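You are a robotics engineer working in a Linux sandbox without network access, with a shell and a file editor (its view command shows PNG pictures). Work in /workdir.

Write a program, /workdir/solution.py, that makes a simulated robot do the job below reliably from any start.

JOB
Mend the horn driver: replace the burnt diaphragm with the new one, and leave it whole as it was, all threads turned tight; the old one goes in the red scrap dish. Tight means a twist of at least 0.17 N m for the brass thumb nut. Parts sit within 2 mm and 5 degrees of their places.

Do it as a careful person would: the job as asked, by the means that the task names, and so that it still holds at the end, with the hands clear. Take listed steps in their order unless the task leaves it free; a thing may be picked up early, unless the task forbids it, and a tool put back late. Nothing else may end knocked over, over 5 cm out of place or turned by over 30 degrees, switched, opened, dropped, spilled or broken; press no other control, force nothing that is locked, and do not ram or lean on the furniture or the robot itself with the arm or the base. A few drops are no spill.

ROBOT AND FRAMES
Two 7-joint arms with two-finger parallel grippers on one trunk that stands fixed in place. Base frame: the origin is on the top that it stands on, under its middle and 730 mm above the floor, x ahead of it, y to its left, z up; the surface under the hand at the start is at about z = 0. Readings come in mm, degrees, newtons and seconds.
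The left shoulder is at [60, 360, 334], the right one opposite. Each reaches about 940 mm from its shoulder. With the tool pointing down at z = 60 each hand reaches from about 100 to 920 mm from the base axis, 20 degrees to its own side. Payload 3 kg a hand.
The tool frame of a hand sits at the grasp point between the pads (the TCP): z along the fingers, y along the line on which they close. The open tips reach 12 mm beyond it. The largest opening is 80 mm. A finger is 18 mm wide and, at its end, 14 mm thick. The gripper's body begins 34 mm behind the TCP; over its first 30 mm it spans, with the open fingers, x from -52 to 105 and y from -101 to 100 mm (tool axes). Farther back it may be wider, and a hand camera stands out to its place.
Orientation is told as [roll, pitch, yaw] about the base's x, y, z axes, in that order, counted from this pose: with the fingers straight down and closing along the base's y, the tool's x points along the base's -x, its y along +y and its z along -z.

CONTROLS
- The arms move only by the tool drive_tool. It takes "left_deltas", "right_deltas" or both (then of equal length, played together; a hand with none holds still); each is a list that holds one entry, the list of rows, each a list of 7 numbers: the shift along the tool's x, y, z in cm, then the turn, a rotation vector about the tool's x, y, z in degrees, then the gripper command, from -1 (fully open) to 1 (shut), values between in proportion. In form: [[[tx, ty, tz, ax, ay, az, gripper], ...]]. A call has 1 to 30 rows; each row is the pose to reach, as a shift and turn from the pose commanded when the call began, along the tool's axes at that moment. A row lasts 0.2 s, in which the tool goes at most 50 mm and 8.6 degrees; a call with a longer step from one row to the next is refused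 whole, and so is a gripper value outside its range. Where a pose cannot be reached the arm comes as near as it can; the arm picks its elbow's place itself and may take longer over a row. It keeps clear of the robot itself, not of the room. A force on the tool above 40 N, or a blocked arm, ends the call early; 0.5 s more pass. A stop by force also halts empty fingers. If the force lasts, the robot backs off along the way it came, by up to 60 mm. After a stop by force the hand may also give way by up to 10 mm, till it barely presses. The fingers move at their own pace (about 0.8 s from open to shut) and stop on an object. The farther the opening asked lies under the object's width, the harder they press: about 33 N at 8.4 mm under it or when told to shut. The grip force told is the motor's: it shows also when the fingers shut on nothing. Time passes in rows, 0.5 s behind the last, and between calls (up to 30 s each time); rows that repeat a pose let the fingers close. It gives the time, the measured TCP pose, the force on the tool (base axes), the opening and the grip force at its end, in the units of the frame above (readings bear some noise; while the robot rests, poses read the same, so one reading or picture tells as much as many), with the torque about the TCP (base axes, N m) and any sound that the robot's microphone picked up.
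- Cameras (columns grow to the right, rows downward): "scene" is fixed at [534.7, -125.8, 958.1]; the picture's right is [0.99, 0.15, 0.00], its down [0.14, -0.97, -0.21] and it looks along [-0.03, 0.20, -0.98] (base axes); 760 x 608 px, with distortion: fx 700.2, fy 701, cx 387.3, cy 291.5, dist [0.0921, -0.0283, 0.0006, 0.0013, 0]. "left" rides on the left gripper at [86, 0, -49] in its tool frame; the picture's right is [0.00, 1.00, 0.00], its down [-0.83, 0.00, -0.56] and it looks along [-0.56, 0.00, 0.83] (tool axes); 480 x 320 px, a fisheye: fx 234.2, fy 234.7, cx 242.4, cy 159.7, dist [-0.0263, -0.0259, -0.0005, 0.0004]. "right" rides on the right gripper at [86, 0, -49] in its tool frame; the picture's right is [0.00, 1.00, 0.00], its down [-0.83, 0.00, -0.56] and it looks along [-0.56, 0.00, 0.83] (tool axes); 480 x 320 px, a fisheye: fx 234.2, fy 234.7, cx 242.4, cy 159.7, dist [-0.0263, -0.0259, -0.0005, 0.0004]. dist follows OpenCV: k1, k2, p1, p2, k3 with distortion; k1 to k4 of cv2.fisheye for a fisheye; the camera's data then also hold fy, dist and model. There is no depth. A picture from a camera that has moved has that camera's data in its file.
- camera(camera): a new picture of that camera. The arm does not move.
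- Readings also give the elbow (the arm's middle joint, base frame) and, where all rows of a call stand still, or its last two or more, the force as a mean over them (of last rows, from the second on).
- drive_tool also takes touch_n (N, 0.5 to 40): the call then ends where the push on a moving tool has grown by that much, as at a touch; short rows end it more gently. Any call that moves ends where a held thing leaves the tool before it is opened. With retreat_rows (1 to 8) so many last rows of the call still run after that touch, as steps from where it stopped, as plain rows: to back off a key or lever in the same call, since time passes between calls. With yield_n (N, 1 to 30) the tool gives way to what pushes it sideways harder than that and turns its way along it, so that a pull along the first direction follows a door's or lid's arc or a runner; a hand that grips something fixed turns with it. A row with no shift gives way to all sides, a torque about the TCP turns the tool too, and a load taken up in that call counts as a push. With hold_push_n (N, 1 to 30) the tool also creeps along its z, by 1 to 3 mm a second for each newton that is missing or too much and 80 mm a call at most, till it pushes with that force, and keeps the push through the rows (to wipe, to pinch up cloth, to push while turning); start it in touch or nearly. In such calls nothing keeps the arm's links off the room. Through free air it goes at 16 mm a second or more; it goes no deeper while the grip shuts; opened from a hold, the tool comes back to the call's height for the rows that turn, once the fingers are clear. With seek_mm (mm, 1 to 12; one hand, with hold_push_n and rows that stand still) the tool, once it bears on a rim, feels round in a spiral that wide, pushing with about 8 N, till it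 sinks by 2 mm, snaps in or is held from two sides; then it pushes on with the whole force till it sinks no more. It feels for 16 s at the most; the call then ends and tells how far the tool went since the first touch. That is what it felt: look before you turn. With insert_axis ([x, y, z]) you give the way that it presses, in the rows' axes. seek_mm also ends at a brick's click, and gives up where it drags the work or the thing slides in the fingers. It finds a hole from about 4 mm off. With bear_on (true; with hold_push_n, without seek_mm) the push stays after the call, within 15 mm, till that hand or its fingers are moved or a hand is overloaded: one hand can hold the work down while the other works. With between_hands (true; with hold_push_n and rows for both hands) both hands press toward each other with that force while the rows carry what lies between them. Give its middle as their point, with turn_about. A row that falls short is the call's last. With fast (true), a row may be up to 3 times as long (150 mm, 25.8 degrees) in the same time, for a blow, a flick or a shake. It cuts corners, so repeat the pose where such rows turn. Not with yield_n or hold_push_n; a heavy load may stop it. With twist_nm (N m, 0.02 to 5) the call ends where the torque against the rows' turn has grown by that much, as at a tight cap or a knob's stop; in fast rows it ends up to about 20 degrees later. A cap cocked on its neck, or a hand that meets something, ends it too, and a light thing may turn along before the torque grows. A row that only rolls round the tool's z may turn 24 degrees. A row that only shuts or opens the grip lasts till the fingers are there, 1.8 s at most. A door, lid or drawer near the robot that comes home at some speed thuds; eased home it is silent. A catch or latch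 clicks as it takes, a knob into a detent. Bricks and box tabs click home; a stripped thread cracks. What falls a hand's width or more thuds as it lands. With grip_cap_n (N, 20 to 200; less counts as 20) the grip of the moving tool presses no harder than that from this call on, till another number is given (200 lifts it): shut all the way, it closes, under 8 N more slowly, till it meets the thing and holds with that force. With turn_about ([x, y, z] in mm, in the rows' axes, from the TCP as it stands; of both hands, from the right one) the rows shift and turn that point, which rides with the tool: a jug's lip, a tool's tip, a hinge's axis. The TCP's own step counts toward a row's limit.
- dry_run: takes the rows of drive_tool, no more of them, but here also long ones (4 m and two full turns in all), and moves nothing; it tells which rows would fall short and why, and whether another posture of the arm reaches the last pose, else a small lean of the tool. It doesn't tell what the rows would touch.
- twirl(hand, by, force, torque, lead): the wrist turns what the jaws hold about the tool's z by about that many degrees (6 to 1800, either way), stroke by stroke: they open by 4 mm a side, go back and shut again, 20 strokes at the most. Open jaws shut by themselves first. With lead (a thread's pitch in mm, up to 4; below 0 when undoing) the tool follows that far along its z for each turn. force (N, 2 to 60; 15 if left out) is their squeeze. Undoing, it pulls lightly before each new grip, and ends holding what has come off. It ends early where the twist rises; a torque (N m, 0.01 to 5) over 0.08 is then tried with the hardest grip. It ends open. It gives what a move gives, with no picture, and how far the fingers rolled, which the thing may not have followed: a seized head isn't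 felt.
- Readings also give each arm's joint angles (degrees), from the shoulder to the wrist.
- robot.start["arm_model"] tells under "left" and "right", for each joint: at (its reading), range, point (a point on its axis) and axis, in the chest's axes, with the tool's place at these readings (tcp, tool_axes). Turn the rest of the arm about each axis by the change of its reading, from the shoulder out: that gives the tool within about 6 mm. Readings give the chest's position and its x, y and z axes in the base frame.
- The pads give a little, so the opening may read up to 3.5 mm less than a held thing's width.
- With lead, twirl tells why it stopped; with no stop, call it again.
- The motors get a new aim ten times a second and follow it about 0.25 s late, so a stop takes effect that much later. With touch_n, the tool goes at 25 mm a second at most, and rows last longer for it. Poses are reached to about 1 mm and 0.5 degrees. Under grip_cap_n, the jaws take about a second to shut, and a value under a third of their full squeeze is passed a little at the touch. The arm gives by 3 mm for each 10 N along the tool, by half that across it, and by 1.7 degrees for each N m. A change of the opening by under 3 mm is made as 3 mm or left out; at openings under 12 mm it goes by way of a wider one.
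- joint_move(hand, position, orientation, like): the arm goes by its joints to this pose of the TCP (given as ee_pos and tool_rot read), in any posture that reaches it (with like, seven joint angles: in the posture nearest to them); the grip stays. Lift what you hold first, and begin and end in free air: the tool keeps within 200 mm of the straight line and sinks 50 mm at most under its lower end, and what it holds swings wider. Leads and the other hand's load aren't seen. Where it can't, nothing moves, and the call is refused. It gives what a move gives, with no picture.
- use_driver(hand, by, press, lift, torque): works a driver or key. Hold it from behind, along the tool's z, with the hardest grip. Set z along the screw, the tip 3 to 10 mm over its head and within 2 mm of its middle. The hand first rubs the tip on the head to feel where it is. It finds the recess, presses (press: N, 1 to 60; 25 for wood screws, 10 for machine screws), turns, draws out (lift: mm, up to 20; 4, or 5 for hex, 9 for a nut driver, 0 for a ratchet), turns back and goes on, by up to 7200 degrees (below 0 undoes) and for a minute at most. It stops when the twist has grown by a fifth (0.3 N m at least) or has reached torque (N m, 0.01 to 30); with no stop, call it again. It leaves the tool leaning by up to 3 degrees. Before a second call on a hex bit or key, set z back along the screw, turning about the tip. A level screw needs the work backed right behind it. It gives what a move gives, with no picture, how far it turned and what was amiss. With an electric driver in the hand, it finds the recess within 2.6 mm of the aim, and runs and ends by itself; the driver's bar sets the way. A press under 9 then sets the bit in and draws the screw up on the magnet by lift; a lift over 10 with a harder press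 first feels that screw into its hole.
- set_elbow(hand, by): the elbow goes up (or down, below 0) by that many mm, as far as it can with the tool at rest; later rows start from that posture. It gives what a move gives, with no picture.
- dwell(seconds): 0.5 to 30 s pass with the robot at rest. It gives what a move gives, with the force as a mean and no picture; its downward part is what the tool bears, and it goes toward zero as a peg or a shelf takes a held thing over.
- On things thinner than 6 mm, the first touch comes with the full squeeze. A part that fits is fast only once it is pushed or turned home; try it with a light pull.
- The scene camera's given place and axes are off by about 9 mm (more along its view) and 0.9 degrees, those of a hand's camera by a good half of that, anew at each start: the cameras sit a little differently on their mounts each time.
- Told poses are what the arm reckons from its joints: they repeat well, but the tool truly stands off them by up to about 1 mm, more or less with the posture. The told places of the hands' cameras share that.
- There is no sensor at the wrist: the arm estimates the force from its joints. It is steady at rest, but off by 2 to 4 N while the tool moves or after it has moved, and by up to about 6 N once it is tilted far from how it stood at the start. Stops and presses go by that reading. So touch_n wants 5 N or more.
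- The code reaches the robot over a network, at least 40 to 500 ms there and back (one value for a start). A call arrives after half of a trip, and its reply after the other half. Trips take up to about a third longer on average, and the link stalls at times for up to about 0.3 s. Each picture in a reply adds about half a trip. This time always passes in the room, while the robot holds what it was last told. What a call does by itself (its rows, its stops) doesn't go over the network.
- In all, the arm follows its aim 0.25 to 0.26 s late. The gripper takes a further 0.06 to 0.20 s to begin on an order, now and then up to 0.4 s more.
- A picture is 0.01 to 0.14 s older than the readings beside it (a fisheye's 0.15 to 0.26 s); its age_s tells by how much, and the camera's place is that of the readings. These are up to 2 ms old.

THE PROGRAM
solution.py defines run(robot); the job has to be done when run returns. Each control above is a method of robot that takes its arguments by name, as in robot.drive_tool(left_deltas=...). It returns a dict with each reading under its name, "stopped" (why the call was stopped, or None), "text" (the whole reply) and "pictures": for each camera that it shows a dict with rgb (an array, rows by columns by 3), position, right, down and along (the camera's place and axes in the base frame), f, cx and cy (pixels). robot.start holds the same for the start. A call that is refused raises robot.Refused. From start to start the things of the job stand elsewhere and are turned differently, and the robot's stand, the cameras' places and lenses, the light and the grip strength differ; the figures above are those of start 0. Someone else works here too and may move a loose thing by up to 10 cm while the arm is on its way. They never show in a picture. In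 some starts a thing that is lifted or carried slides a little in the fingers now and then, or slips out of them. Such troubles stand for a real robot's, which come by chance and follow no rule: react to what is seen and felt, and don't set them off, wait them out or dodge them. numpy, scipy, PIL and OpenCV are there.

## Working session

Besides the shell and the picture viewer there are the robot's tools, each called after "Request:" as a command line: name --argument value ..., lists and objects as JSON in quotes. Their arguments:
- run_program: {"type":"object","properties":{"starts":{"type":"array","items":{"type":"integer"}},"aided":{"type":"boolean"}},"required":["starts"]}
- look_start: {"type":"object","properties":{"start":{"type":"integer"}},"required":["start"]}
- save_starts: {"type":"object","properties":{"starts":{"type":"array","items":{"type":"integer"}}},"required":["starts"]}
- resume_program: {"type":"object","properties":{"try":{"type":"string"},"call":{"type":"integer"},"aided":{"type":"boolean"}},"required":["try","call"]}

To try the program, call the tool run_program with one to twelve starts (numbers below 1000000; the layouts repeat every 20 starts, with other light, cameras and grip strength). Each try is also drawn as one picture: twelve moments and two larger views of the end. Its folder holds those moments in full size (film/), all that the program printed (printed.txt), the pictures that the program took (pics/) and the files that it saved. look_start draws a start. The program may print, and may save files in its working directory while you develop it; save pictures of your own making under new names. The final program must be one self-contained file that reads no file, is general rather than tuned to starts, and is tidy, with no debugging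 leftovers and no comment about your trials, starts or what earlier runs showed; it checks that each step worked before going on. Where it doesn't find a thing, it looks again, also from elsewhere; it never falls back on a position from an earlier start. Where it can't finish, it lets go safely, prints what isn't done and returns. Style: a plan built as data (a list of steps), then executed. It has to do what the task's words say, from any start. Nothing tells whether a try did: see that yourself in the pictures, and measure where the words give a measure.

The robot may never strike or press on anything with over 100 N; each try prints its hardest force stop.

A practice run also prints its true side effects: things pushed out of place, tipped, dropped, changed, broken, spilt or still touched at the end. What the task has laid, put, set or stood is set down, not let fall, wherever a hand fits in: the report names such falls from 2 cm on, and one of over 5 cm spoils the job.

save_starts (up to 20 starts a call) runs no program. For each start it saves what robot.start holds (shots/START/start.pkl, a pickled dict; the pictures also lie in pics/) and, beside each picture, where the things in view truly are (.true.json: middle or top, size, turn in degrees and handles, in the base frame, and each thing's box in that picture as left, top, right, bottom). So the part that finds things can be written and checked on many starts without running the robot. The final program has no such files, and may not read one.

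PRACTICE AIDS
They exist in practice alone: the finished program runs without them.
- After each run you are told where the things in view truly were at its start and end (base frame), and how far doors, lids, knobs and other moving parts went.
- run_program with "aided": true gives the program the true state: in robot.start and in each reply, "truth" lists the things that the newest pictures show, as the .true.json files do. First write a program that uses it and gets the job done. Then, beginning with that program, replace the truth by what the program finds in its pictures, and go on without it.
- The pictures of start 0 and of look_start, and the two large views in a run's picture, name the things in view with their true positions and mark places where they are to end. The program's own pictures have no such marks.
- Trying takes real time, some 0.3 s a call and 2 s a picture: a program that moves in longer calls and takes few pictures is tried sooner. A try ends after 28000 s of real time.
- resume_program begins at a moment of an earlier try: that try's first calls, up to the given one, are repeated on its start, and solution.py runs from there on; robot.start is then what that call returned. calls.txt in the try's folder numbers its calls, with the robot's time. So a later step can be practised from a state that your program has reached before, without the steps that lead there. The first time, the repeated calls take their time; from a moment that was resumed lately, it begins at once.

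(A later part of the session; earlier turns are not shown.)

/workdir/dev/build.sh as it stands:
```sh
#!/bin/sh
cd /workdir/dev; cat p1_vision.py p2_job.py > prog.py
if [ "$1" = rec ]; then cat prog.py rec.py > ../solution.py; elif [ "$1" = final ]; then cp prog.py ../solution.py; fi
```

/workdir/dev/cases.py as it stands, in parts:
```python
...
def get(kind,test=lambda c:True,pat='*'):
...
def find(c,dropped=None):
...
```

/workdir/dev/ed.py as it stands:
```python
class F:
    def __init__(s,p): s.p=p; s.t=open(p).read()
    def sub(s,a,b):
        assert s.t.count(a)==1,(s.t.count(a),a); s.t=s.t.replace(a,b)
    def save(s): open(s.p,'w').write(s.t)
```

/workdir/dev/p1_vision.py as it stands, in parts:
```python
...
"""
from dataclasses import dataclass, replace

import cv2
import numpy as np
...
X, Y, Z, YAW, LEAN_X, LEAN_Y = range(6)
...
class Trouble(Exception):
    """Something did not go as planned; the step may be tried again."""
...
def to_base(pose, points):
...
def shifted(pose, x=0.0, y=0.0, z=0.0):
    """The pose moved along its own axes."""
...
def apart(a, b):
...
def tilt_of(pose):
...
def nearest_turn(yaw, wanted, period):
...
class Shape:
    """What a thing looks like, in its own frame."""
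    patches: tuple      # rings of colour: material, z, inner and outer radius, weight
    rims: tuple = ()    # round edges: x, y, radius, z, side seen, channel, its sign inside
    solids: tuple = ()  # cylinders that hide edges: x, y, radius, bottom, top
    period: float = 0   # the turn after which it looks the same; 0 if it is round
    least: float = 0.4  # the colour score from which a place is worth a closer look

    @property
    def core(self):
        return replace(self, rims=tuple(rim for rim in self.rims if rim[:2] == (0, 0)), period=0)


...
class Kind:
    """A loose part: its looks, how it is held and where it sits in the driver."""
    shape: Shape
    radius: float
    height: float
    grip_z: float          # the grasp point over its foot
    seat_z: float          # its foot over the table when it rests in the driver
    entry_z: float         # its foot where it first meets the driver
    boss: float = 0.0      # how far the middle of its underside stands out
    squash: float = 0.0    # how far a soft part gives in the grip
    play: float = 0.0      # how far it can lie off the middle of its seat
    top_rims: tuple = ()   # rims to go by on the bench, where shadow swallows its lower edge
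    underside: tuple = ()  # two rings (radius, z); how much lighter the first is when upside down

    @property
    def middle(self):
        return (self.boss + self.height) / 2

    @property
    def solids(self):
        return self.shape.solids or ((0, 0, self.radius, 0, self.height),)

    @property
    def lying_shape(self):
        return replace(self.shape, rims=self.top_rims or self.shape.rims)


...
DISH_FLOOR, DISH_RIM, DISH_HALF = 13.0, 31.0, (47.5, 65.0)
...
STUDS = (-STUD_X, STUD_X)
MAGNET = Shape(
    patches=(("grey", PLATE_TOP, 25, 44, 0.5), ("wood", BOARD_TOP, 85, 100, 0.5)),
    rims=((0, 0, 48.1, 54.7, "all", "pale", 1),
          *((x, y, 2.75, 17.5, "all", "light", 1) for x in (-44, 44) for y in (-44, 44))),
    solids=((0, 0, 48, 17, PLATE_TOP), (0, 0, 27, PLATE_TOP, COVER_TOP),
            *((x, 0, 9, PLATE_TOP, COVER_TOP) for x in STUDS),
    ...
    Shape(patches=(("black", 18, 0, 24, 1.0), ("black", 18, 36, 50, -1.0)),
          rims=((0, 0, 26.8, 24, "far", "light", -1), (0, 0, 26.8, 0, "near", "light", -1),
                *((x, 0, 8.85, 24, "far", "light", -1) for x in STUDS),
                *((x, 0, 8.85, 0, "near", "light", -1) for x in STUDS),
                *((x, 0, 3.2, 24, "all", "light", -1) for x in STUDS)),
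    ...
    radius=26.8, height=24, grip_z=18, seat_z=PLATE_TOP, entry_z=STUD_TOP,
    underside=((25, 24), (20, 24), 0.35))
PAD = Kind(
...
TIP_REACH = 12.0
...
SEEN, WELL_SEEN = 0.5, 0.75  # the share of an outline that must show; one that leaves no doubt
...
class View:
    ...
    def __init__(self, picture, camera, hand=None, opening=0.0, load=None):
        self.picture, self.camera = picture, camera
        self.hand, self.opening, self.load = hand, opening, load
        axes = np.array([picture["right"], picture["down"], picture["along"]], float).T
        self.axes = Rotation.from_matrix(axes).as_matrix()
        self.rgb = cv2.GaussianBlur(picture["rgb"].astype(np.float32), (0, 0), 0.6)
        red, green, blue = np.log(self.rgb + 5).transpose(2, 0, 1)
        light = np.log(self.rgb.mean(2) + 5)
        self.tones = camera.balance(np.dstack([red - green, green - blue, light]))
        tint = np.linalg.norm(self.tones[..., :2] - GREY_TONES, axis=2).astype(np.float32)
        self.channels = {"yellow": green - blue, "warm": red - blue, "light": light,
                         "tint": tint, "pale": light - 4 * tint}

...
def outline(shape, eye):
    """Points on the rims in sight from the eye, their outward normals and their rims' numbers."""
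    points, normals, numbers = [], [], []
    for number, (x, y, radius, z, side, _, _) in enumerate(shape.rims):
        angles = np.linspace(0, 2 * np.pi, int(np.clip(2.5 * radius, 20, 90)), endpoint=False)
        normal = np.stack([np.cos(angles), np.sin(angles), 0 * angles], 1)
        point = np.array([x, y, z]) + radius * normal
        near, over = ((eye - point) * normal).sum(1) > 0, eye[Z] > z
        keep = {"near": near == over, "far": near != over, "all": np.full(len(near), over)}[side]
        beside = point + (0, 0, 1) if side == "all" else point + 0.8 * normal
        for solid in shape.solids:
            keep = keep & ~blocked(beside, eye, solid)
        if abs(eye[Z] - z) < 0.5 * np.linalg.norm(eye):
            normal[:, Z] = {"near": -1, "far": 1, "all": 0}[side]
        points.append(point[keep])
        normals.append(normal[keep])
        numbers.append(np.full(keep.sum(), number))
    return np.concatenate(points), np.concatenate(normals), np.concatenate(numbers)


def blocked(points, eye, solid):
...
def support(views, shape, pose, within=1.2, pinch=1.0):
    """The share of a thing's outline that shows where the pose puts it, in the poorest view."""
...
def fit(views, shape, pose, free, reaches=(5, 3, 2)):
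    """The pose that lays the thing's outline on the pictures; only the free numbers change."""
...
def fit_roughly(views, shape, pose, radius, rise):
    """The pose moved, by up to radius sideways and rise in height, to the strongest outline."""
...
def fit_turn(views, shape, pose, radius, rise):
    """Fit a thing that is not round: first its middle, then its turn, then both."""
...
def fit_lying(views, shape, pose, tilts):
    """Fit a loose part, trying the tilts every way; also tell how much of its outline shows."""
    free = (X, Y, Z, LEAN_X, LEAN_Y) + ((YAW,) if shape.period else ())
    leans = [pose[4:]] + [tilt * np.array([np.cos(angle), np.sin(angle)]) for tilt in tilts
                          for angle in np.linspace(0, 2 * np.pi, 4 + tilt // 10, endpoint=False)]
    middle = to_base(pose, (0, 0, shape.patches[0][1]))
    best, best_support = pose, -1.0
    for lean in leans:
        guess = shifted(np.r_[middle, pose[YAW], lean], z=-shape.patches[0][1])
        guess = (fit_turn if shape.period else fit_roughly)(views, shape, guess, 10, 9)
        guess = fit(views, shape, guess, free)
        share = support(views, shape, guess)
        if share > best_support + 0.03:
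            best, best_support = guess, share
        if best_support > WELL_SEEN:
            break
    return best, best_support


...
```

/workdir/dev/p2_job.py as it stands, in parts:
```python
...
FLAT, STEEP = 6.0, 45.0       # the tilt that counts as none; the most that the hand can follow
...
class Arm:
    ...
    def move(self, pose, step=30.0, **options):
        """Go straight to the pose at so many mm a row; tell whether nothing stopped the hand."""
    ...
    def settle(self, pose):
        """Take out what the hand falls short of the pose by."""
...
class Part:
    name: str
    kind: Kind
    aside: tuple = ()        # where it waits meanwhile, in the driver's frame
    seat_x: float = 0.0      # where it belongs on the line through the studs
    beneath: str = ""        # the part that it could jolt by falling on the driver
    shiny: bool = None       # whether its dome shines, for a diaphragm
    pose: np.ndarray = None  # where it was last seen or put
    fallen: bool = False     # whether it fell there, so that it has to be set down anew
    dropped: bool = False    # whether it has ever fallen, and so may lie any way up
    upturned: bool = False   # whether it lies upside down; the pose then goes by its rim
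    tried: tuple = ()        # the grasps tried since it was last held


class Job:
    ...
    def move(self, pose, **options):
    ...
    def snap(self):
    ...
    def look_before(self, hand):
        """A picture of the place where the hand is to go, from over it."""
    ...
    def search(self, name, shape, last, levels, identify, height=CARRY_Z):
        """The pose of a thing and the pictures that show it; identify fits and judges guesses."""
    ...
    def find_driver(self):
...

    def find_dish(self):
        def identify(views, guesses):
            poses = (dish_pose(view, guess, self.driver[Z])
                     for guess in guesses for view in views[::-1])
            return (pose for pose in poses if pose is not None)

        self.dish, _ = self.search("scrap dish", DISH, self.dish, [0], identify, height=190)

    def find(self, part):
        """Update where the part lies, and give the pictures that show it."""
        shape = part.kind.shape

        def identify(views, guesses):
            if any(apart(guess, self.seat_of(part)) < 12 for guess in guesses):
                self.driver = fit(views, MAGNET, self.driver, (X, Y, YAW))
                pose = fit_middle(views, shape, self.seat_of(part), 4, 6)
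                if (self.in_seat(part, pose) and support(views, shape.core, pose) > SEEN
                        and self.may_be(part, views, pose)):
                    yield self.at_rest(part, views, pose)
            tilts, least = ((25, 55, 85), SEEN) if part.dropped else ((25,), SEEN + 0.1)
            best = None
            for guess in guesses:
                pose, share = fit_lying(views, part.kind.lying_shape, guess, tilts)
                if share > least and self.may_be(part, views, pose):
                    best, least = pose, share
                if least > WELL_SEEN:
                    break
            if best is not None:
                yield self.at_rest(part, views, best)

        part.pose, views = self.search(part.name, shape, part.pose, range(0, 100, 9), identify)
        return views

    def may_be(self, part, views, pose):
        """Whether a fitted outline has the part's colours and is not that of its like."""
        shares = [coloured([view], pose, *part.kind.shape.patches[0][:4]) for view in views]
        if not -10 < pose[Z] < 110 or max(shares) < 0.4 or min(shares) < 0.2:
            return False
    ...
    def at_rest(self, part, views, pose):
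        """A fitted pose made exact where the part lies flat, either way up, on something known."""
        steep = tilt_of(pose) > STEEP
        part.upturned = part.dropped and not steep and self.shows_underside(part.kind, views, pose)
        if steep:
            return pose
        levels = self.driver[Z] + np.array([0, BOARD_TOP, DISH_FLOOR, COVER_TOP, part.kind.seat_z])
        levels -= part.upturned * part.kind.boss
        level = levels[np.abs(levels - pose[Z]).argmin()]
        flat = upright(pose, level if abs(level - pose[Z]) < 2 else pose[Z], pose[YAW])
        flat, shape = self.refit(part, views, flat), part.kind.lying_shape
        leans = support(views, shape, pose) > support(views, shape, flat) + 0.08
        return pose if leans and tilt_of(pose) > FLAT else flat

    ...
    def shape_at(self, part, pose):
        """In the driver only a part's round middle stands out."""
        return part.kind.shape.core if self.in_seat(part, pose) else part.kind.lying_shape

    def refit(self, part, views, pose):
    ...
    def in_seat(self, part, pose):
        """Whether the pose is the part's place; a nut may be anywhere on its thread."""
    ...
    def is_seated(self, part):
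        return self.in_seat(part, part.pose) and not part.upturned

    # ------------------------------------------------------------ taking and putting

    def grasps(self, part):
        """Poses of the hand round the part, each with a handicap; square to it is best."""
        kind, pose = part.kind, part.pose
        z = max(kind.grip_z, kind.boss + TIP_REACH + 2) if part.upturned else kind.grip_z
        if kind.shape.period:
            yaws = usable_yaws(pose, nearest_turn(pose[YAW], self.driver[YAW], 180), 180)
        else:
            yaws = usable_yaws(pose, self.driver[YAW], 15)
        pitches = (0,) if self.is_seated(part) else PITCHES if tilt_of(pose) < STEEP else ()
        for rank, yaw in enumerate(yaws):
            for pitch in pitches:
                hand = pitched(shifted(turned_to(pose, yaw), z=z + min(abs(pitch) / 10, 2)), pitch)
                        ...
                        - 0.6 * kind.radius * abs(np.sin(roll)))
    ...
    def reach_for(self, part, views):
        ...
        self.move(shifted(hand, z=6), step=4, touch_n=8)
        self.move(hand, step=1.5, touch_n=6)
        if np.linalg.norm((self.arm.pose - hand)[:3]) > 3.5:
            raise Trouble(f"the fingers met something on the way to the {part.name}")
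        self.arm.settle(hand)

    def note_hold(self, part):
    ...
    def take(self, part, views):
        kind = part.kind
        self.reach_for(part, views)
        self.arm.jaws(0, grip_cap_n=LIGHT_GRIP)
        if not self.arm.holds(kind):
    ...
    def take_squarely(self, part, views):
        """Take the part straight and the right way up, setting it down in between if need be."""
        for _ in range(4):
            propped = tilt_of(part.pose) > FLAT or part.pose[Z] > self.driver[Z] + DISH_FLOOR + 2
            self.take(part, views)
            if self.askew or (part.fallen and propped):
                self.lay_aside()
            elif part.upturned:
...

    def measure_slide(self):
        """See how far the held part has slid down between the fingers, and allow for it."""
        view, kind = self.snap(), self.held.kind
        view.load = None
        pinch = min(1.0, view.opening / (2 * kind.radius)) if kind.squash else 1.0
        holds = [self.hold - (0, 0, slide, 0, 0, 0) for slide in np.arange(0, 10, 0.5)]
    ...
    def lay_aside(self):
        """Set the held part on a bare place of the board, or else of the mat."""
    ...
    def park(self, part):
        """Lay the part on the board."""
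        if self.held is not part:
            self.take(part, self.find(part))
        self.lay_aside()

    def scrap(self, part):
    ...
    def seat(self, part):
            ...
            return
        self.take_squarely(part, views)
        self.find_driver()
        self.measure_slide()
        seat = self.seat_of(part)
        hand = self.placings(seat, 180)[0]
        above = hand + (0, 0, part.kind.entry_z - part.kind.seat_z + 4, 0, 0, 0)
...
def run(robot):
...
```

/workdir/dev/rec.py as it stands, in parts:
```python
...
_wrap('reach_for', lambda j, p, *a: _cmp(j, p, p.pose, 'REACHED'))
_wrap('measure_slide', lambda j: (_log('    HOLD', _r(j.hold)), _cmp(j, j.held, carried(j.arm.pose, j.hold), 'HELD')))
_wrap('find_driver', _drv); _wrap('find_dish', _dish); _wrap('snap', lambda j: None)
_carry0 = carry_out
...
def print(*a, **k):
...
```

```bash
cd /workdir/dev; cat > /tmp/e.py <<'E'
import sys; sys.path.insert(0,'/workdir/dev')
from ed import F
v=F('p1_vision.py')
v.sub('''    underside: tuple = ()  # two rings''','''    hollow: tuple = ()     # rims that show only when it lies upside down
    underside: tuple = ()  # two rings''')
v.sub('''    @property
    def lying_shape(self):
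        return replace(self.shape, rims=self.top_rims or self.shape.rims)
''','''    def lying_shape(self, upturned):
        rims = self.top_rims or self.shape.rims
        return replace(self.shape, rims=rims + self.hollow if upturned else rims)
''')
v.sub('''          rims=((0, 0, 26.8, 24, "far", "light", -1), (0, 0, 26.8, 0, "near", "light", -1),
                *((x, 0, 8.85, 24, "far", "light", -1) for x in STUDS),
                *((x, 0, 8.85, 0, "near", "light", -1) for x in STUDS),''','''          rims=((0, 0, 26.8, 24, "far", "drab", 1), (0, 0, 26.8, 0, "near", "drab", 1),
                *((x, 0, 8.85, 24, "far", "drab", 1) for x in STUDS),
                *((x, 0, 8.85, 0, "near", "drab", 1) for x in STUDS),''')
v.sub('''    underside=((25, 24), (20, 24), 0.35))''','''    hollow=((0, 0, 23.7, 24, "all", "light", -1),), underside=((25, 24), (20, 24), 0.35))''')
v.sub('''"tint": tint, "pale": light - 4 * tint}''','''"tint": tint, "pale": light - 4 * tint, "drab": -light - 2 * tint}''')
v.save()
j=F('p2_job.py')
j.sub('''            tilts, least = ((25, 55, 85), SEEN) if part.dropped else ((25,), SEEN + 0.1)
            best = None
            for guess in guesses:
                pose, share = fit_lying(views, part.kind.lying_shape, guess, tilts)
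''','''            tilts, least = ((25, 55, 85), SEEN) if part.dropped else ((25,), SEEN + 0.1)
            shapes = dict.fromkeys(map(part.kind.lying_shape, (False, part.dropped)))
            best = None
            for guess, lying in product(guesses, shapes):
                pose, share = fit_lying(views, lying, guess, tilts)
''')
j.sub('''        part.pose, views = self.search(part.name, shape, part.pose, range(0, 100, 9), identify)
        return views
''','''        try:
            part.pose, views = self.search(part.name, shape, part.pose, range(0, 100, 9), identify)
        except Trouble:
            part.dropped = True
            raise
        return views
''')
j.sub("whether it has ever fallen, and so may lie any way up","whether it was ever dropped or lost, and so may lie any way up")
j.sub("flat, shape = self.refit(part, views, flat), part.kind.lying_shape","flat, shape = self.refit(part, views, flat), part.kind.lying_shape(part.upturned)")
j.sub('''        return part.kind.shape.core if self.in_seat(part, pose) else part.kind.lying_shape
''','''        kind = part.kind
        return kind.shape.core if self.in_seat(part, pose) else kind.lying_shape(part.upturned)
''')
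j.sub('''        return self.in_seat(part, part.pose) and not part.upturned
''','''        return self.in_seat(part, part.pose) and not part.upturned

    def is_propped(self, part):
        """Whether the part leans, or lies on something other than the bench or the dish."""
        return tilt_of(part.pose) > FLAT or part.pose[Z] > self.driver[Z] + DISH_FLOOR + 2
''')
j.sub('''        """Poses of the hand round the part, each with a handicap; square to it is best."""
        kind, pose = part.kind, part.pose
        z = max(kind.grip_z, kind.boss + TIP_REACH + 2) if part.upturned else kind.grip_z
''','''        """Poses of the hand round the part, each with a handicap; square to it is best.

        The tips keep clear of what a rim rests on, lest they catch it while squeezing a soft part.
        """
        kind, pose = part.kind, part.pose
        on_rim = part.upturned or (kind.squash and pose[Z] > DISH_FLOOR + 5)
        z = max(kind.grip_z, kind.boss + TIP_REACH + 2) if on_rim else kind.grip_z
''')
j.sub('''        self.move(hand, step=1.5, touch_n=6)
        if np.linalg.norm((self.arm.pose - hand)[:3]) > 3.5:
            raise Trouble(f"the fingers met something on the way to the {part.name}")
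        self.arm.settle(hand)
''','''        overlap = part.kind.height - part.kind.grip_z + TIP_REACH
        if self.move(hand, step=1.5, touch_n=6):
            self.arm.settle(hand)
        if np.linalg.norm((self.arm.pose - hand)[:3]) > overlap - 5:
            raise Trouble(f"the fingers met something on the way to the {part.name}")
''')
j.sub('''            propped = tilt_of(part.pose) > FLAT or part.pose[Z] > self.driver[Z] + DISH_FLOOR + 2
            self.take(part, views)
            if self.askew or (part.fallen and propped):
''','''            plain = support(views, self.shape_at(part, part.pose), part.pose) > WELL_SEEN
            doubtful = part.fallen and (self.is_propped(part) or not plain)
            self.take(part, views)
            if self.askew or doubtful:
''')
j.sub('''        """Lay the part on the board."""
        if self.held is not part:
            self.take(part, self.find(part))
        self.lay_aside()
''','''        """Lay the part on the board, and see that nothing has come along under it."""
        if self.held is not part:
            self.take(part, self.find(part))
        self.lay_aside()
        self.find(part)
        if self.is_propped(part):
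            raise Trouble(f"the {part.name} does not lie flat on the bench")
''')
j.sub('''        self.take_squarely(part, views)
        self.find_driver()
        self.measure_slide()
''','''        self.take_squarely(part, views)
        view = self.look_before(self.driver)
        self.check_driver(view)
        self.measure_slide(view)
''')
j.sub('''    def measure_slide(self):
        """See how far the held part has slid down between the fingers, and allow for it."""
        view, kind = self.snap(), self.held.kind
        view.load = None
''','''    def measure_slide(self, view):
        """See how far the held part has slid down between the fingers, and allow for it."""
        kind, view.load = self.held.kind, None
''')
j.sub('''    def find_dish(self):
''','''    def check_driver(self, view):
        """Update the driver's place from the picture; look for it anew if it is not there."""
        pose = fit([view], MAGNET, self.driver, (X, Y, YAW), (3, 2))
        if apart(pose, self.driver) < 1.5 and support([view], MAGNET, pose) > WELL_SEEN:
            self.driver = pose
        else:
            self.find_driver()

    def find_dish(self):
''')
j.save()
v=F('p1_vision.py')
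v.sub("from dataclasses import dataclass, replace\n","from dataclasses import dataclass, replace\nfrom itertools import product\n")
v.save()
E
python /tmp/e.py; sed -i "s/_wrap('measure_slide', lambda j: /_wrap('measure_slide', lambda j, v: /; s/_wrap('find_driver', _drv);/_wrap('find_driver', _drv); _wrap('check_driver', _drv);/" rec.py; ./build.sh; awk 'length>100' prog.py; grep -n lying_shape prog.py
cat > t49.py <<'E'
import cases,numpy as np,prog as G,sys,time
np.set_printoptions(precision=1,suppress=True,linewidth=170)
kind=sys.argv[1]; D=[]
for c in cases.get(kind,lambda c:len(sys.argv)<3 or c['dropped'] or c['share']<.7):
    t0=time.time(); j,p=cases.find(c); dt=time.time()-t0
    if p is None: print(c['run'],c['k'],'NOT FOUND',c['pose'],c['share'],c['true']); continue
    s=G.support(c['views'],j.shape_at(p,p.pose),p.pose); d=p.pose-c['pose']; d[3]=G.nearest_turn(d[3],0,180) if kind=='COVER' else 0
    e=None if not c['true'] else G.to_base(p.pose,(0,0,p.kind.height/2))-c['true'][0]
    D.append(np.r_[d[:4],s,c['share']])
    if abs(d).max()>.5 or p.upturned or c['up'] or s<.7 or dt>8: print(c['run'],c['k'],c['name'],'D' if c['dropped'] else '','up',p.upturned,c['up'],p.pose,'was',c['pose'],'s %.2f was %.2f t %.0f'%(s,c['share'],dt),'err',e)
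D=np.array(D); print(len(D),np.median(abs(D),0).round(2).tolist())
E
python t49.py COVER
```

```text
170:    def lying_shape(self, upturned):
970:            shapes = dict.fromkeys(map(part.kind.lying_shape, (False, part.dropped)))
1009:        flat, shape = self.refit(part, views, flat), part.kind.lying_shape(part.upturned)
1025:        return kind.shape.core if self.in_seat(part, pose) else kind.lying_shape(part.upturned)
Still running in the background as job /tmp/bash_jobs.1000/aad08dc2964d (pid 10013).
```

```bash
cat /tmp/bash_jobs.1000/aad08dc2964d/stdout | tail -n +5 | cut -c1-200; cat /tmp/bash_jobs.1000/aad08dc2964d/stderr
```

```text
017_start61 45 cover  up False True [ 311.2 -138.1    8.8   44.3    0.     0. ] was [ 311.2 -138.1    8.8   44.3    0.     0. ] s 0.91 was 0.90 t 2 err [ 0.2 -1.1 -0.2]
017_start61 49 cover  up False True [287.9 -55.2   8.8  44.8   0.    0. ] was [287.9 -55.2   8.8  44.8   0.    0. ] s 0.87 was 0.87 t 1 err [-0.1 -0.2 -0.2]
020_start72 58 cover D up True False [282.2  36.3   6.6  93.8  -7.1  -6.1] was [280.3  36.6  -2.3  91.4  -2.1   5.6] s 0.68 was 0.54 t 93 err None
020_start72 61 cover D up True False [282.2  36.3   5.6  93.8  -6.7  -6. ] was [281.3  37.3  -2.5  92.8   0.    0. ] s 0.74 was 0.48 t 88 err None
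020_start72 64 cover D up True False [281.9  36.7   5.6  93.8  -6.6  -5.9] was [276.9  41.4  -1.9  99.2   5.8  16.7] s 0.69 was 0.57 t 87 err None
020_start72 67 cover D up True False [282.   36.5   6.2  93.8  -7.   -6. ] was [281.5  39.7  -1.4  97.1   0.    0. ] s 0.72 was 0.53 t 106 err None
020_start72 70 cover D up True False [282.   36.7   6.3  93.4  -6.3  -6.2] was [277.5  41.2  -2.2  99.3   5.5  14.7] s 0.75 was 0.57 t 101 err None
020_start72 73 cover D up True False [281.9  36.8   6.7  93.8  -7.   -5.9] was [276.8  40.7  -1.   99.1   5.4  16.5] s 0.71 was 0.60 t 107 err None
020_start72 76 cover D up True False [282.1  36.5   6.1  93.6  -6.7  -6.8] was [277.4  41.   -2.2  99.5   4.3  15. ] s 0.75 was 0.55 t 35 err None
81 [0.03, 0.03, 0.03, 0.03, 0.93, 0.93]
```

```bash
cd /workdir/dev; python -u mock.py c > /tmp/mc.txt 2>&1 & python -u mock.py b > /tmp/mb.txt 2>&1; wait; tail -n 30 /tmp/m[bc].txt | cut -c1-250; ./build.sh rec; (echo; echo '_SEED, _P = 2, 0.13'; cat stress.py) >> ../solution.py; cp p1_vision.py p1_v021.bak; cp p2_job.py p2_v021.bak
```

```text
Still running in the background as job /tmp/bash_jobs.1000/b829ca097c7d (pid 10091).
```

```bash
tail -n 30 /tmp/m[bc].txt | cut -c1-250; top -b -n1 | head -12
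```

```text
==> /tmp/mb.txt <==
   EVENT slide new
   EVENT slide n0
The horn driver is mended.
clock 810 calls 286 pics 91 {'n0': ([-39.0, -0.0, 79.0], 6.06), 'n1': ([39.0, 0.0, 79.0], 6.06), 'cover': ([0.0, 0.0, 55.0], None), 'pad': ([0.0, 0.0, 63.0], None), 'burnt': ([155.4, 48.7, 13.0], None), 'new': ([0.0, 0.0, 49.0], None)}
real 74.1774799823761

==> /tmp/mc.txt <==
   EVENT drop n0 [-169. -116.    0.]
park near nut: the near nut slipped out of the fingers
   set_elbow -150
   set_elbow 300
   EVENT shove pad [-35. -78.   9.]
park felt pad: the felt pad is no longer where it was
park felt pad: the felt pad is no longer where it was
   set_elbow -150
   set_elbow 300
   EVENT shove dish [197.  59.   0.]
scrap burnt diaphragm: the scrap dish is no longer where it was
   EVENT drop new [  79. -108.    9.]
seat new diaphragm: the new diaphragm slipped out of the fingers
   EVENT drop cover [-39.   2.   9.]
seat cover: the cover slipped out of the fingers
seat cover: the cover was not found
top - 23:12:39 up 17:02,  0 users,  load average: 1.33, 1.18, 1.01
Tasks: 83 total, 2 running, 81 sleep, 0 d-sleep, 0 stopped, 0 zombie
%Cpu(s): 51.2 us,  2.4 sy,  0.0 ni, 46.3 id,  0.0 wa,  0.0 hi,  0.0 si,  0.0 st 
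MiB Mem :   3984.7 total,   2890.4 free,    494.9 used,    832.5 buff/cache     
MiB Swap:      0.0 total,      0.0 free,      0.0 used.   3489.8 avail Mem 

  PID USER      PR  NI    VIRT    RES    SHR S  %CPU  %MEM     TIME+ COMMAND
10093 agent     20   0  681052 184124  58844 R  99.0   4.5  10:18.64 python3.13
    1 root      10 -10   66864  14508  10052 S   0.0   0.4   4:26.41 process_a+
    2 root      20   0       0      0      0 S   0.0   0.0   0:00.01 kthreadd
    3 root      20   0       0      0      0 S   0.0   0.0   0:00.00 pool_work+
    4 root       0 -20       0      0      0 I   0.0   0.0   0:00.00 kworker/R+
```

```bash
kill -- -$(cat /tmp/bash_jobs.1000/b829ca097c7d/pid); cd /workdir/dev; cat > /tmp/p.py <<'E'
import sys; sys.path.insert(0,'/workdir/dev')
import cases,cProfile,pstats
c=next(cases.get('COVER',pat='020_start72_058'))
cProfile.run('cases.find(c)','/tmp/prof'); pstats.Stats('/tmp/prof').sort_stats('cumtime').print_stats(22)
E
python /tmp/p.py | cut -c1-150 | tail -30
```

```text
         50611609 function calls (50588679 primitive calls) in 131.460 seconds

   Ordered by: cumulative time
   List reduced from 367 to 22 due to restriction <22>

   ncalls  tottime  percall  cumtime  percall filename:lineno(function)
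        1    0.000    0.000  131.462  131.462 {built-in method builtins.exec}
        1    0.000    0.000  131.462  131.462 <string>:1(<module>)
        1    0.000    0.000  131.462  131.462 /workdir/dev/cases.py:23(find)
        1    0.000    0.000  131.461  131.461 /workdir/dev/prog.py:958(find)
        1    0.000    0.000  131.461  131.461 /workdir/dev/prog.py:919(search)
        3    0.000    0.000  131.214   43.738 {built-in method builtins.next}
        2    0.000    0.000  131.214   65.607 /workdir/dev/prog.py:962(identify)
        4    0.004    0.001  131.135   32.784 /workdir/dev/prog.py:530(fit_lying)
      112    0.003    0.000  113.196    1.011 /workdir/dev/prog.py:522(fit_turn)
     7732    1.566    0.000  103.048    0.013 /workdir/dev/prog.py:452(edges_of)
     6834    0.096    0.000   92.686    0.014 /workdir/dev/prog.py:467(support)
32744/19300    0.030    0.000   91.607    0.005 {built-in method builtins.max}
     6720    0.054    0.000   91.578    0.014 /workdir/dev/prog.py:526(<lambda>)
    15688    7.778    0.000   61.593    0.004 /workdir/dev/prog.py:379(outline)
   646600   20.069    0.000   44.083    0.000 /workdir/dev/prog.py:399(blocked)
      337    0.020    0.000   36.149    0.107 /workdir/dev/prog.py:487(fit)
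    15464    5.985    0.000   29.669    0.002 /workdir/dev/prog.py:411(__init__)
      898    0.013    0.000   25.423    0.028 /workdir/dev/prog.py:475(solve)
```

```bash
cd /workdir/dev; cat > /tmp/e.py <<'E'
import sys; sys.path.insert(0,'/workdir/dev')
from ed import F
v=F('p1_vision.py')
v.sub('''    points, normals, numbers = [], [], []
    for number,''','''    rims = []
    for number,''')
v.sub('''        for solid in shape.solids:
            keep = keep & ~blocked(beside, eye, solid)
        if abs''','''        if abs''')
v.sub('''        points.append(point[keep])
        normals.append(normal[keep])
        numbers.append(np.full(keep.sum(), number))
    return np.concatenate(points), np.concatenate(normals), np.concatenate(numbers)
''','''        rims.append((point, normal, np.full(len(keep), number), beside, keep))
    points, normals, numbers, beside, keep = map(np.concatenate, zip(*rims))
    for solid in shape.solids:
        keep &= ~blocked(beside, eye, solid)
    return points[keep], normals[keep], numbers[keep]
''')
v.sub('''    free = (X, Y, Z, LEAN_X, LEAN_Y) + ((YAW,) if shape.period else ())
    leans =''','''    free, core = (X, Y, Z, LEAN_X, LEAN_Y), shape.core
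    leans =''')
v.sub('''    best, best_support = pose, -1.0
    for lean in leans:
        guess = shifted(np.r_[middle, pose[YAW], lean], z=-shape.patches[0][1])
        guess = (fit_turn if shape.period else fit_roughly)(views, shape, guess, 10, 9)
        guess = fit(views, shape, guess, free)
        share = support(views, shape, guess)
        if share > best_support + 0.03:
            best, best_support = guess, share
        if best_support > WELL_SEEN:
            break
    return best, best_support
''','''    fits = []
    for lean in leans:
        guess = shifted(np.r_[middle, pose[YAW], lean], z=-shape.patches[0][1])
        guess = fit(views, core, fit_roughly(views, core, guess, 10, 9), free)
        fits.append((guess, support(views, core, guess)))
        if fits[-1][1] > WELL_SEEN:
            break
    if shape.period:
        poses = [fit(views, shape, fit_turn(views, shape, guess, 3, 3), (*free, YAW))
                 for guess, _ in sorted(fits, key=lambda each: -each[1])[:4]]
        fits = [(each, support(views, shape, each)) for each in poses]
    most = max(share for _, share in fits)
    return next((each, share) for each, share in fits if share > most - 0.03)
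''')
v.save()
E
python /tmp/e.py; ./build.sh; (python t49.py COVER > /tmp/o1.txt 2>&1; python - >> /tmp/o1.txt 2>&1 <<'E'
import t43
t43.find('018_start26',31,'cover',show=1); t43.find('018_start26',24,'cover',show=1)
E
) & python t49.py NUT > /tmp/o2.txt 2>&1; wait; cut -c1-200 /tmp/o1.txt /tmp/o2.txt
```

```text
017_start61 45 cover  up False True [ 311.2 -138.1    8.8   44.3    0.     0. ] was [ 311.2 -138.1    8.8   44.3    0.     0. ] s 0.90 was 0.90 t 1 err [ 0.2 -1.1 -0.2]
017_start61 49 cover  up False True [287.9 -55.2   8.8  44.8   0.    0. ] was [287.9 -55.2   8.8  44.8   0.    0. ] s 0.87 was 0.87 t 1 err [-0.1 -0.2 -0.2]
020_start72 58 cover D up True False [282.2  36.3   6.6  93.9  -7.1  -6.1] was [280.3  36.6  -2.3  91.4  -2.1   5.6] s 0.69 was 0.54 t 22 err None
020_start72 61 cover D up True False [282.2  36.3   5.5  93.8  -6.7  -6. ] was [281.3  37.3  -2.5  92.8   0.    0. ] s 0.73 was 0.48 t 23 err None
020_start72 64 cover D up True False [281.9  36.7   5.6  93.8  -6.7  -5.8] was [276.9  41.4  -1.9  99.2   5.8  16.7] s 0.69 was 0.57 t 21 err None
020_start72 67 cover D up True False [282.   36.5   6.3  93.8  -7.   -6. ] was [281.5  39.7  -1.4  97.1   0.    0. ] s 0.71 was 0.53 t 20 err None
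020_start72 70 cover D up True False [281.9  36.5   5.8  93.5  -6.5  -6.1] was [277.5  41.2  -2.2  99.3   5.5  14.7] s 0.70 was 0.57 t 17 err None
020_start72 73 cover D up True False [282.   37.    7.4  94.   -7.6  -6.5] was [276.8  40.7  -1.   99.1   5.4  16.5] s 0.60 was 0.60 t 14 err None
020_start72 76 cover D up True False [282.1  36.6   6.3  93.7  -6.7  -6.7] was [277.4  41.   -2.2  99.5   4.3  15. ] s 0.77 was 0.55 t 9 err None
81 [0.03, 0.03, 0.03, 0.03, 0.93, 0.93]
018_start26 31 cover [395.8 -21.6  63.7 -44.1  42.3 -32. ] tilt 53 upturned False t 25
   276 h82 [390.3 -28.9  70.  135.9  21.2 -16. ] seen [-26.3  -3.2] bb 19 cr 0 [0.  0.  4.5 7.7 0.  0.  9.7 2.9]
018_start26 24 cover [395.7 -21.5  63.7 -44.   42.5 -31.9] tilt 53 upturned False t 15
   277 h82 [390.2 -28.8  70.  136.   21.3 -16. ] seen [-26.4  -3.3] bb 19 cr 0 [0.  0.  4.5 7.9 0.  0.  9.7 2.9]
017_start61 65 near nut  up False True [ 310.9 -137.5    5.5   44.9    0.     0. ] was [ 310.9 -137.5    5.8   44.9    0.     0. ] s 0.88 was 0.94 t 0 err [-0.1 -0.5 -3.5]
017_start61 69 near nut  up False True [ 370.5 -168.6    5.3   44.9    0.     0. ] was [ 370.6 -168.6    5.8   44.9    0.     0. ] s 0.88 was 0.90 t 0 err [-0.5 -0.6 -3.7]
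017_start61 73 near nut  up False True [ 334.8 -173.     5.7   44.9    0.     0. ] was [ 334.8 -173.     5.8   44.9    0.     0. ] s 0.92 was 0.92 t 1 err [-0.2 -1.  -3.3]
017_start61 76 near nut D up True True [ 335.3 -173.6    5.8   45.     0.     0. ] was [ 335.3 -173.6    5.8   45.     0.     0. ] s 0.96 was 0.96 t 0 err [ 0.3 -0.6 -3.2]
017_start61 80 near nut D up True True [ 370.5 -168.6    5.8   44.9    0.     0. ] was [ 370.5 -168.6    5.8   44.9    0.     0. ] s 0.88 was 0.88 t 0 err [ 0.5 -0.6 -3.2]
018_start21 121 far nut D up True True [ 427.4 -112.7    6.6   44.7    0.     0. ] was [ 427.4 -112.7    6.6   44.7    0.     0. ] s 0.84 was 0.84 t 2 err [ 0.4  0.3 -2.4]
018_start21 125 far nut D up True True [ 400.8 -137.1    6.6   44.4    0.     0. ] was [ 400.8 -137.1    6.6   44.4    0.     0. ] s 0.84 was 0.84 t 0 err [-0.2 -0.1 -2.4]
018_start22 141 near nut D up False False [392.3 -15.8  86.8  44.7 -38.1  50.1] was [392.3 -15.9  86.8  44.7 -38.5  50.1] s 0.66 was 0.62 t 16 err [ 0.2 -0.  -1.1]
020_start71 91 far nut  up False False [444.   34.1  85.7  45.    0.    0. ] was [444.   34.1  85.7  45.    0.    0. ] s 0.60 was 0.60 t 0 err None
020_start77 95 far nut D up False False [445.3  33.6  85.1  45.5   0.    0. ] was [445.3  33.6  85.1  45.5   0.    0. ] s 0.40 was 0.40 t 0 err None
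209 [0.02, 0.03, 0.03, 0.0, 0.96, 0.96]
```

```bash
cd /workdir/dev; python t49.py PAD > /tmp/o1.txt 2>&1 & python t49.py DIAPHRAGM > /tmp/o2.txt 2>&1; wait; cut -c1-190 /tmp/o1.txt | grep -v ' 63\.[0-9] ' ; cut -c1-190 /tmp/o2.txt;  ./build.sh rec; (echo; echo '_SEED, _P = 2, 0.13'; cat stress.py) >> ../solution.py; cp p1_vision.py p1_v021.bak; cp p2_job.py p2_v021.bak
```

```text
017_start61 25 felt pad  up False True [ 312.4 -138.4    6.5   44.9    0.     0. ] was [ 312.3 -138.2    5.8   44.9    0.     0. ] s 0.94 was 0.94 t 0 err [ 0.4 -1.4 -2.5]
017_start61 29 felt pad  up False True [ 352.5 -105.5    6.1   44.9    0.     0. ] was [ 352.5 -105.4    5.8   44.9    0.     0. ] s 0.92 was 0.94 t 0 err [ 0.5 -0.5 -2.9]
018_start24 51 felt pad  up False False [417.6   7.   60.7  45.    0.    0. ] was [417.6   7.   60.7  45.    0.    0. ] s 0.64 was 0.64 t 0 err [ 0.6 -0.  -2.3]
018_start28 44 felt pad D up False False [350.   53.    9.4 164.8   0.    0. ] was [350.   53.    9.4 164.8   0.    0. ] s 0.76 was 0.76 t 11 err [-0.  -0.   0.4]
018_start28 55 felt pad D up False False [424.8  24.8  66.5  52.6   0.    0. ] was [424.8  24.8  66.5  52.6   0.    0. ] s 0.68 was 0.68 t 11 err [ 0.8 -1.2  0.5]
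018_start29 19 felt pad  up False False [416.    5.2  64.4  44.7   0.    0. ] was [416.    5.2  64.4  44.7   0.    0. ] s 0.66 was 0.66 t 0 err [ 0.  -0.8  1.4]
128 [0.03, 0.02, 0.03, 0.0, 0.92, 0.92]
017_start61 5 new diaphragm  up False True [ 537.5 -114.1   -5.7   44.9    0.     0. ] was [ 537.4 -114.    -6.2   44.9    0.     0. ] s 0.86 was 0.83 t 0 err None
017_start61 9 new diaphragm  up False True [ 538.8 -113.8   -5.7   44.9    0.     0. ] was [ 538.7 -113.8   -6.2   44.9    0.     0. ] s 0.83 was 0.84 t 0 err [-0.2  0.2 -6.2]
018_start20 26 burnt diaphragm  up False False [418.2   6.4  49.7  45.4   0.    0. ] was [418.2   6.4  49.7  45.4   0.    0. ] s 0.46 was 0.46 t 0 err [ 1.2 -0.6  0.2]
018_start24 30 burnt diaphragm  up False False [417.6   6.9  49.   44.8   0.    0. ] was [417.6   6.9  49.   44.8   0.    0. ] s 0.70 was 0.70 t 0 err [-0.4 -0.1 -0.5]
018_start30 30 burnt diaphragm  up False False [541.5 157.4  13.4 112.9   0.    0. ] was [548.6 157.   14.3 112.9  -0.6 -29.6] s 0.76 was 0.62 t 1 err [-0.5  0.4 -0.1]
020_start67 98 burnt diaphragm  up False False [573.8 157.7  13.4  45.    0.    0. ] was [573.8 157.7  13.4  45.    0.    0. ] s 0.70 was 0.70 t 1 err None
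114 [0.03, 0.03, 0.03, 0.0, 0.86, 0.86]
```

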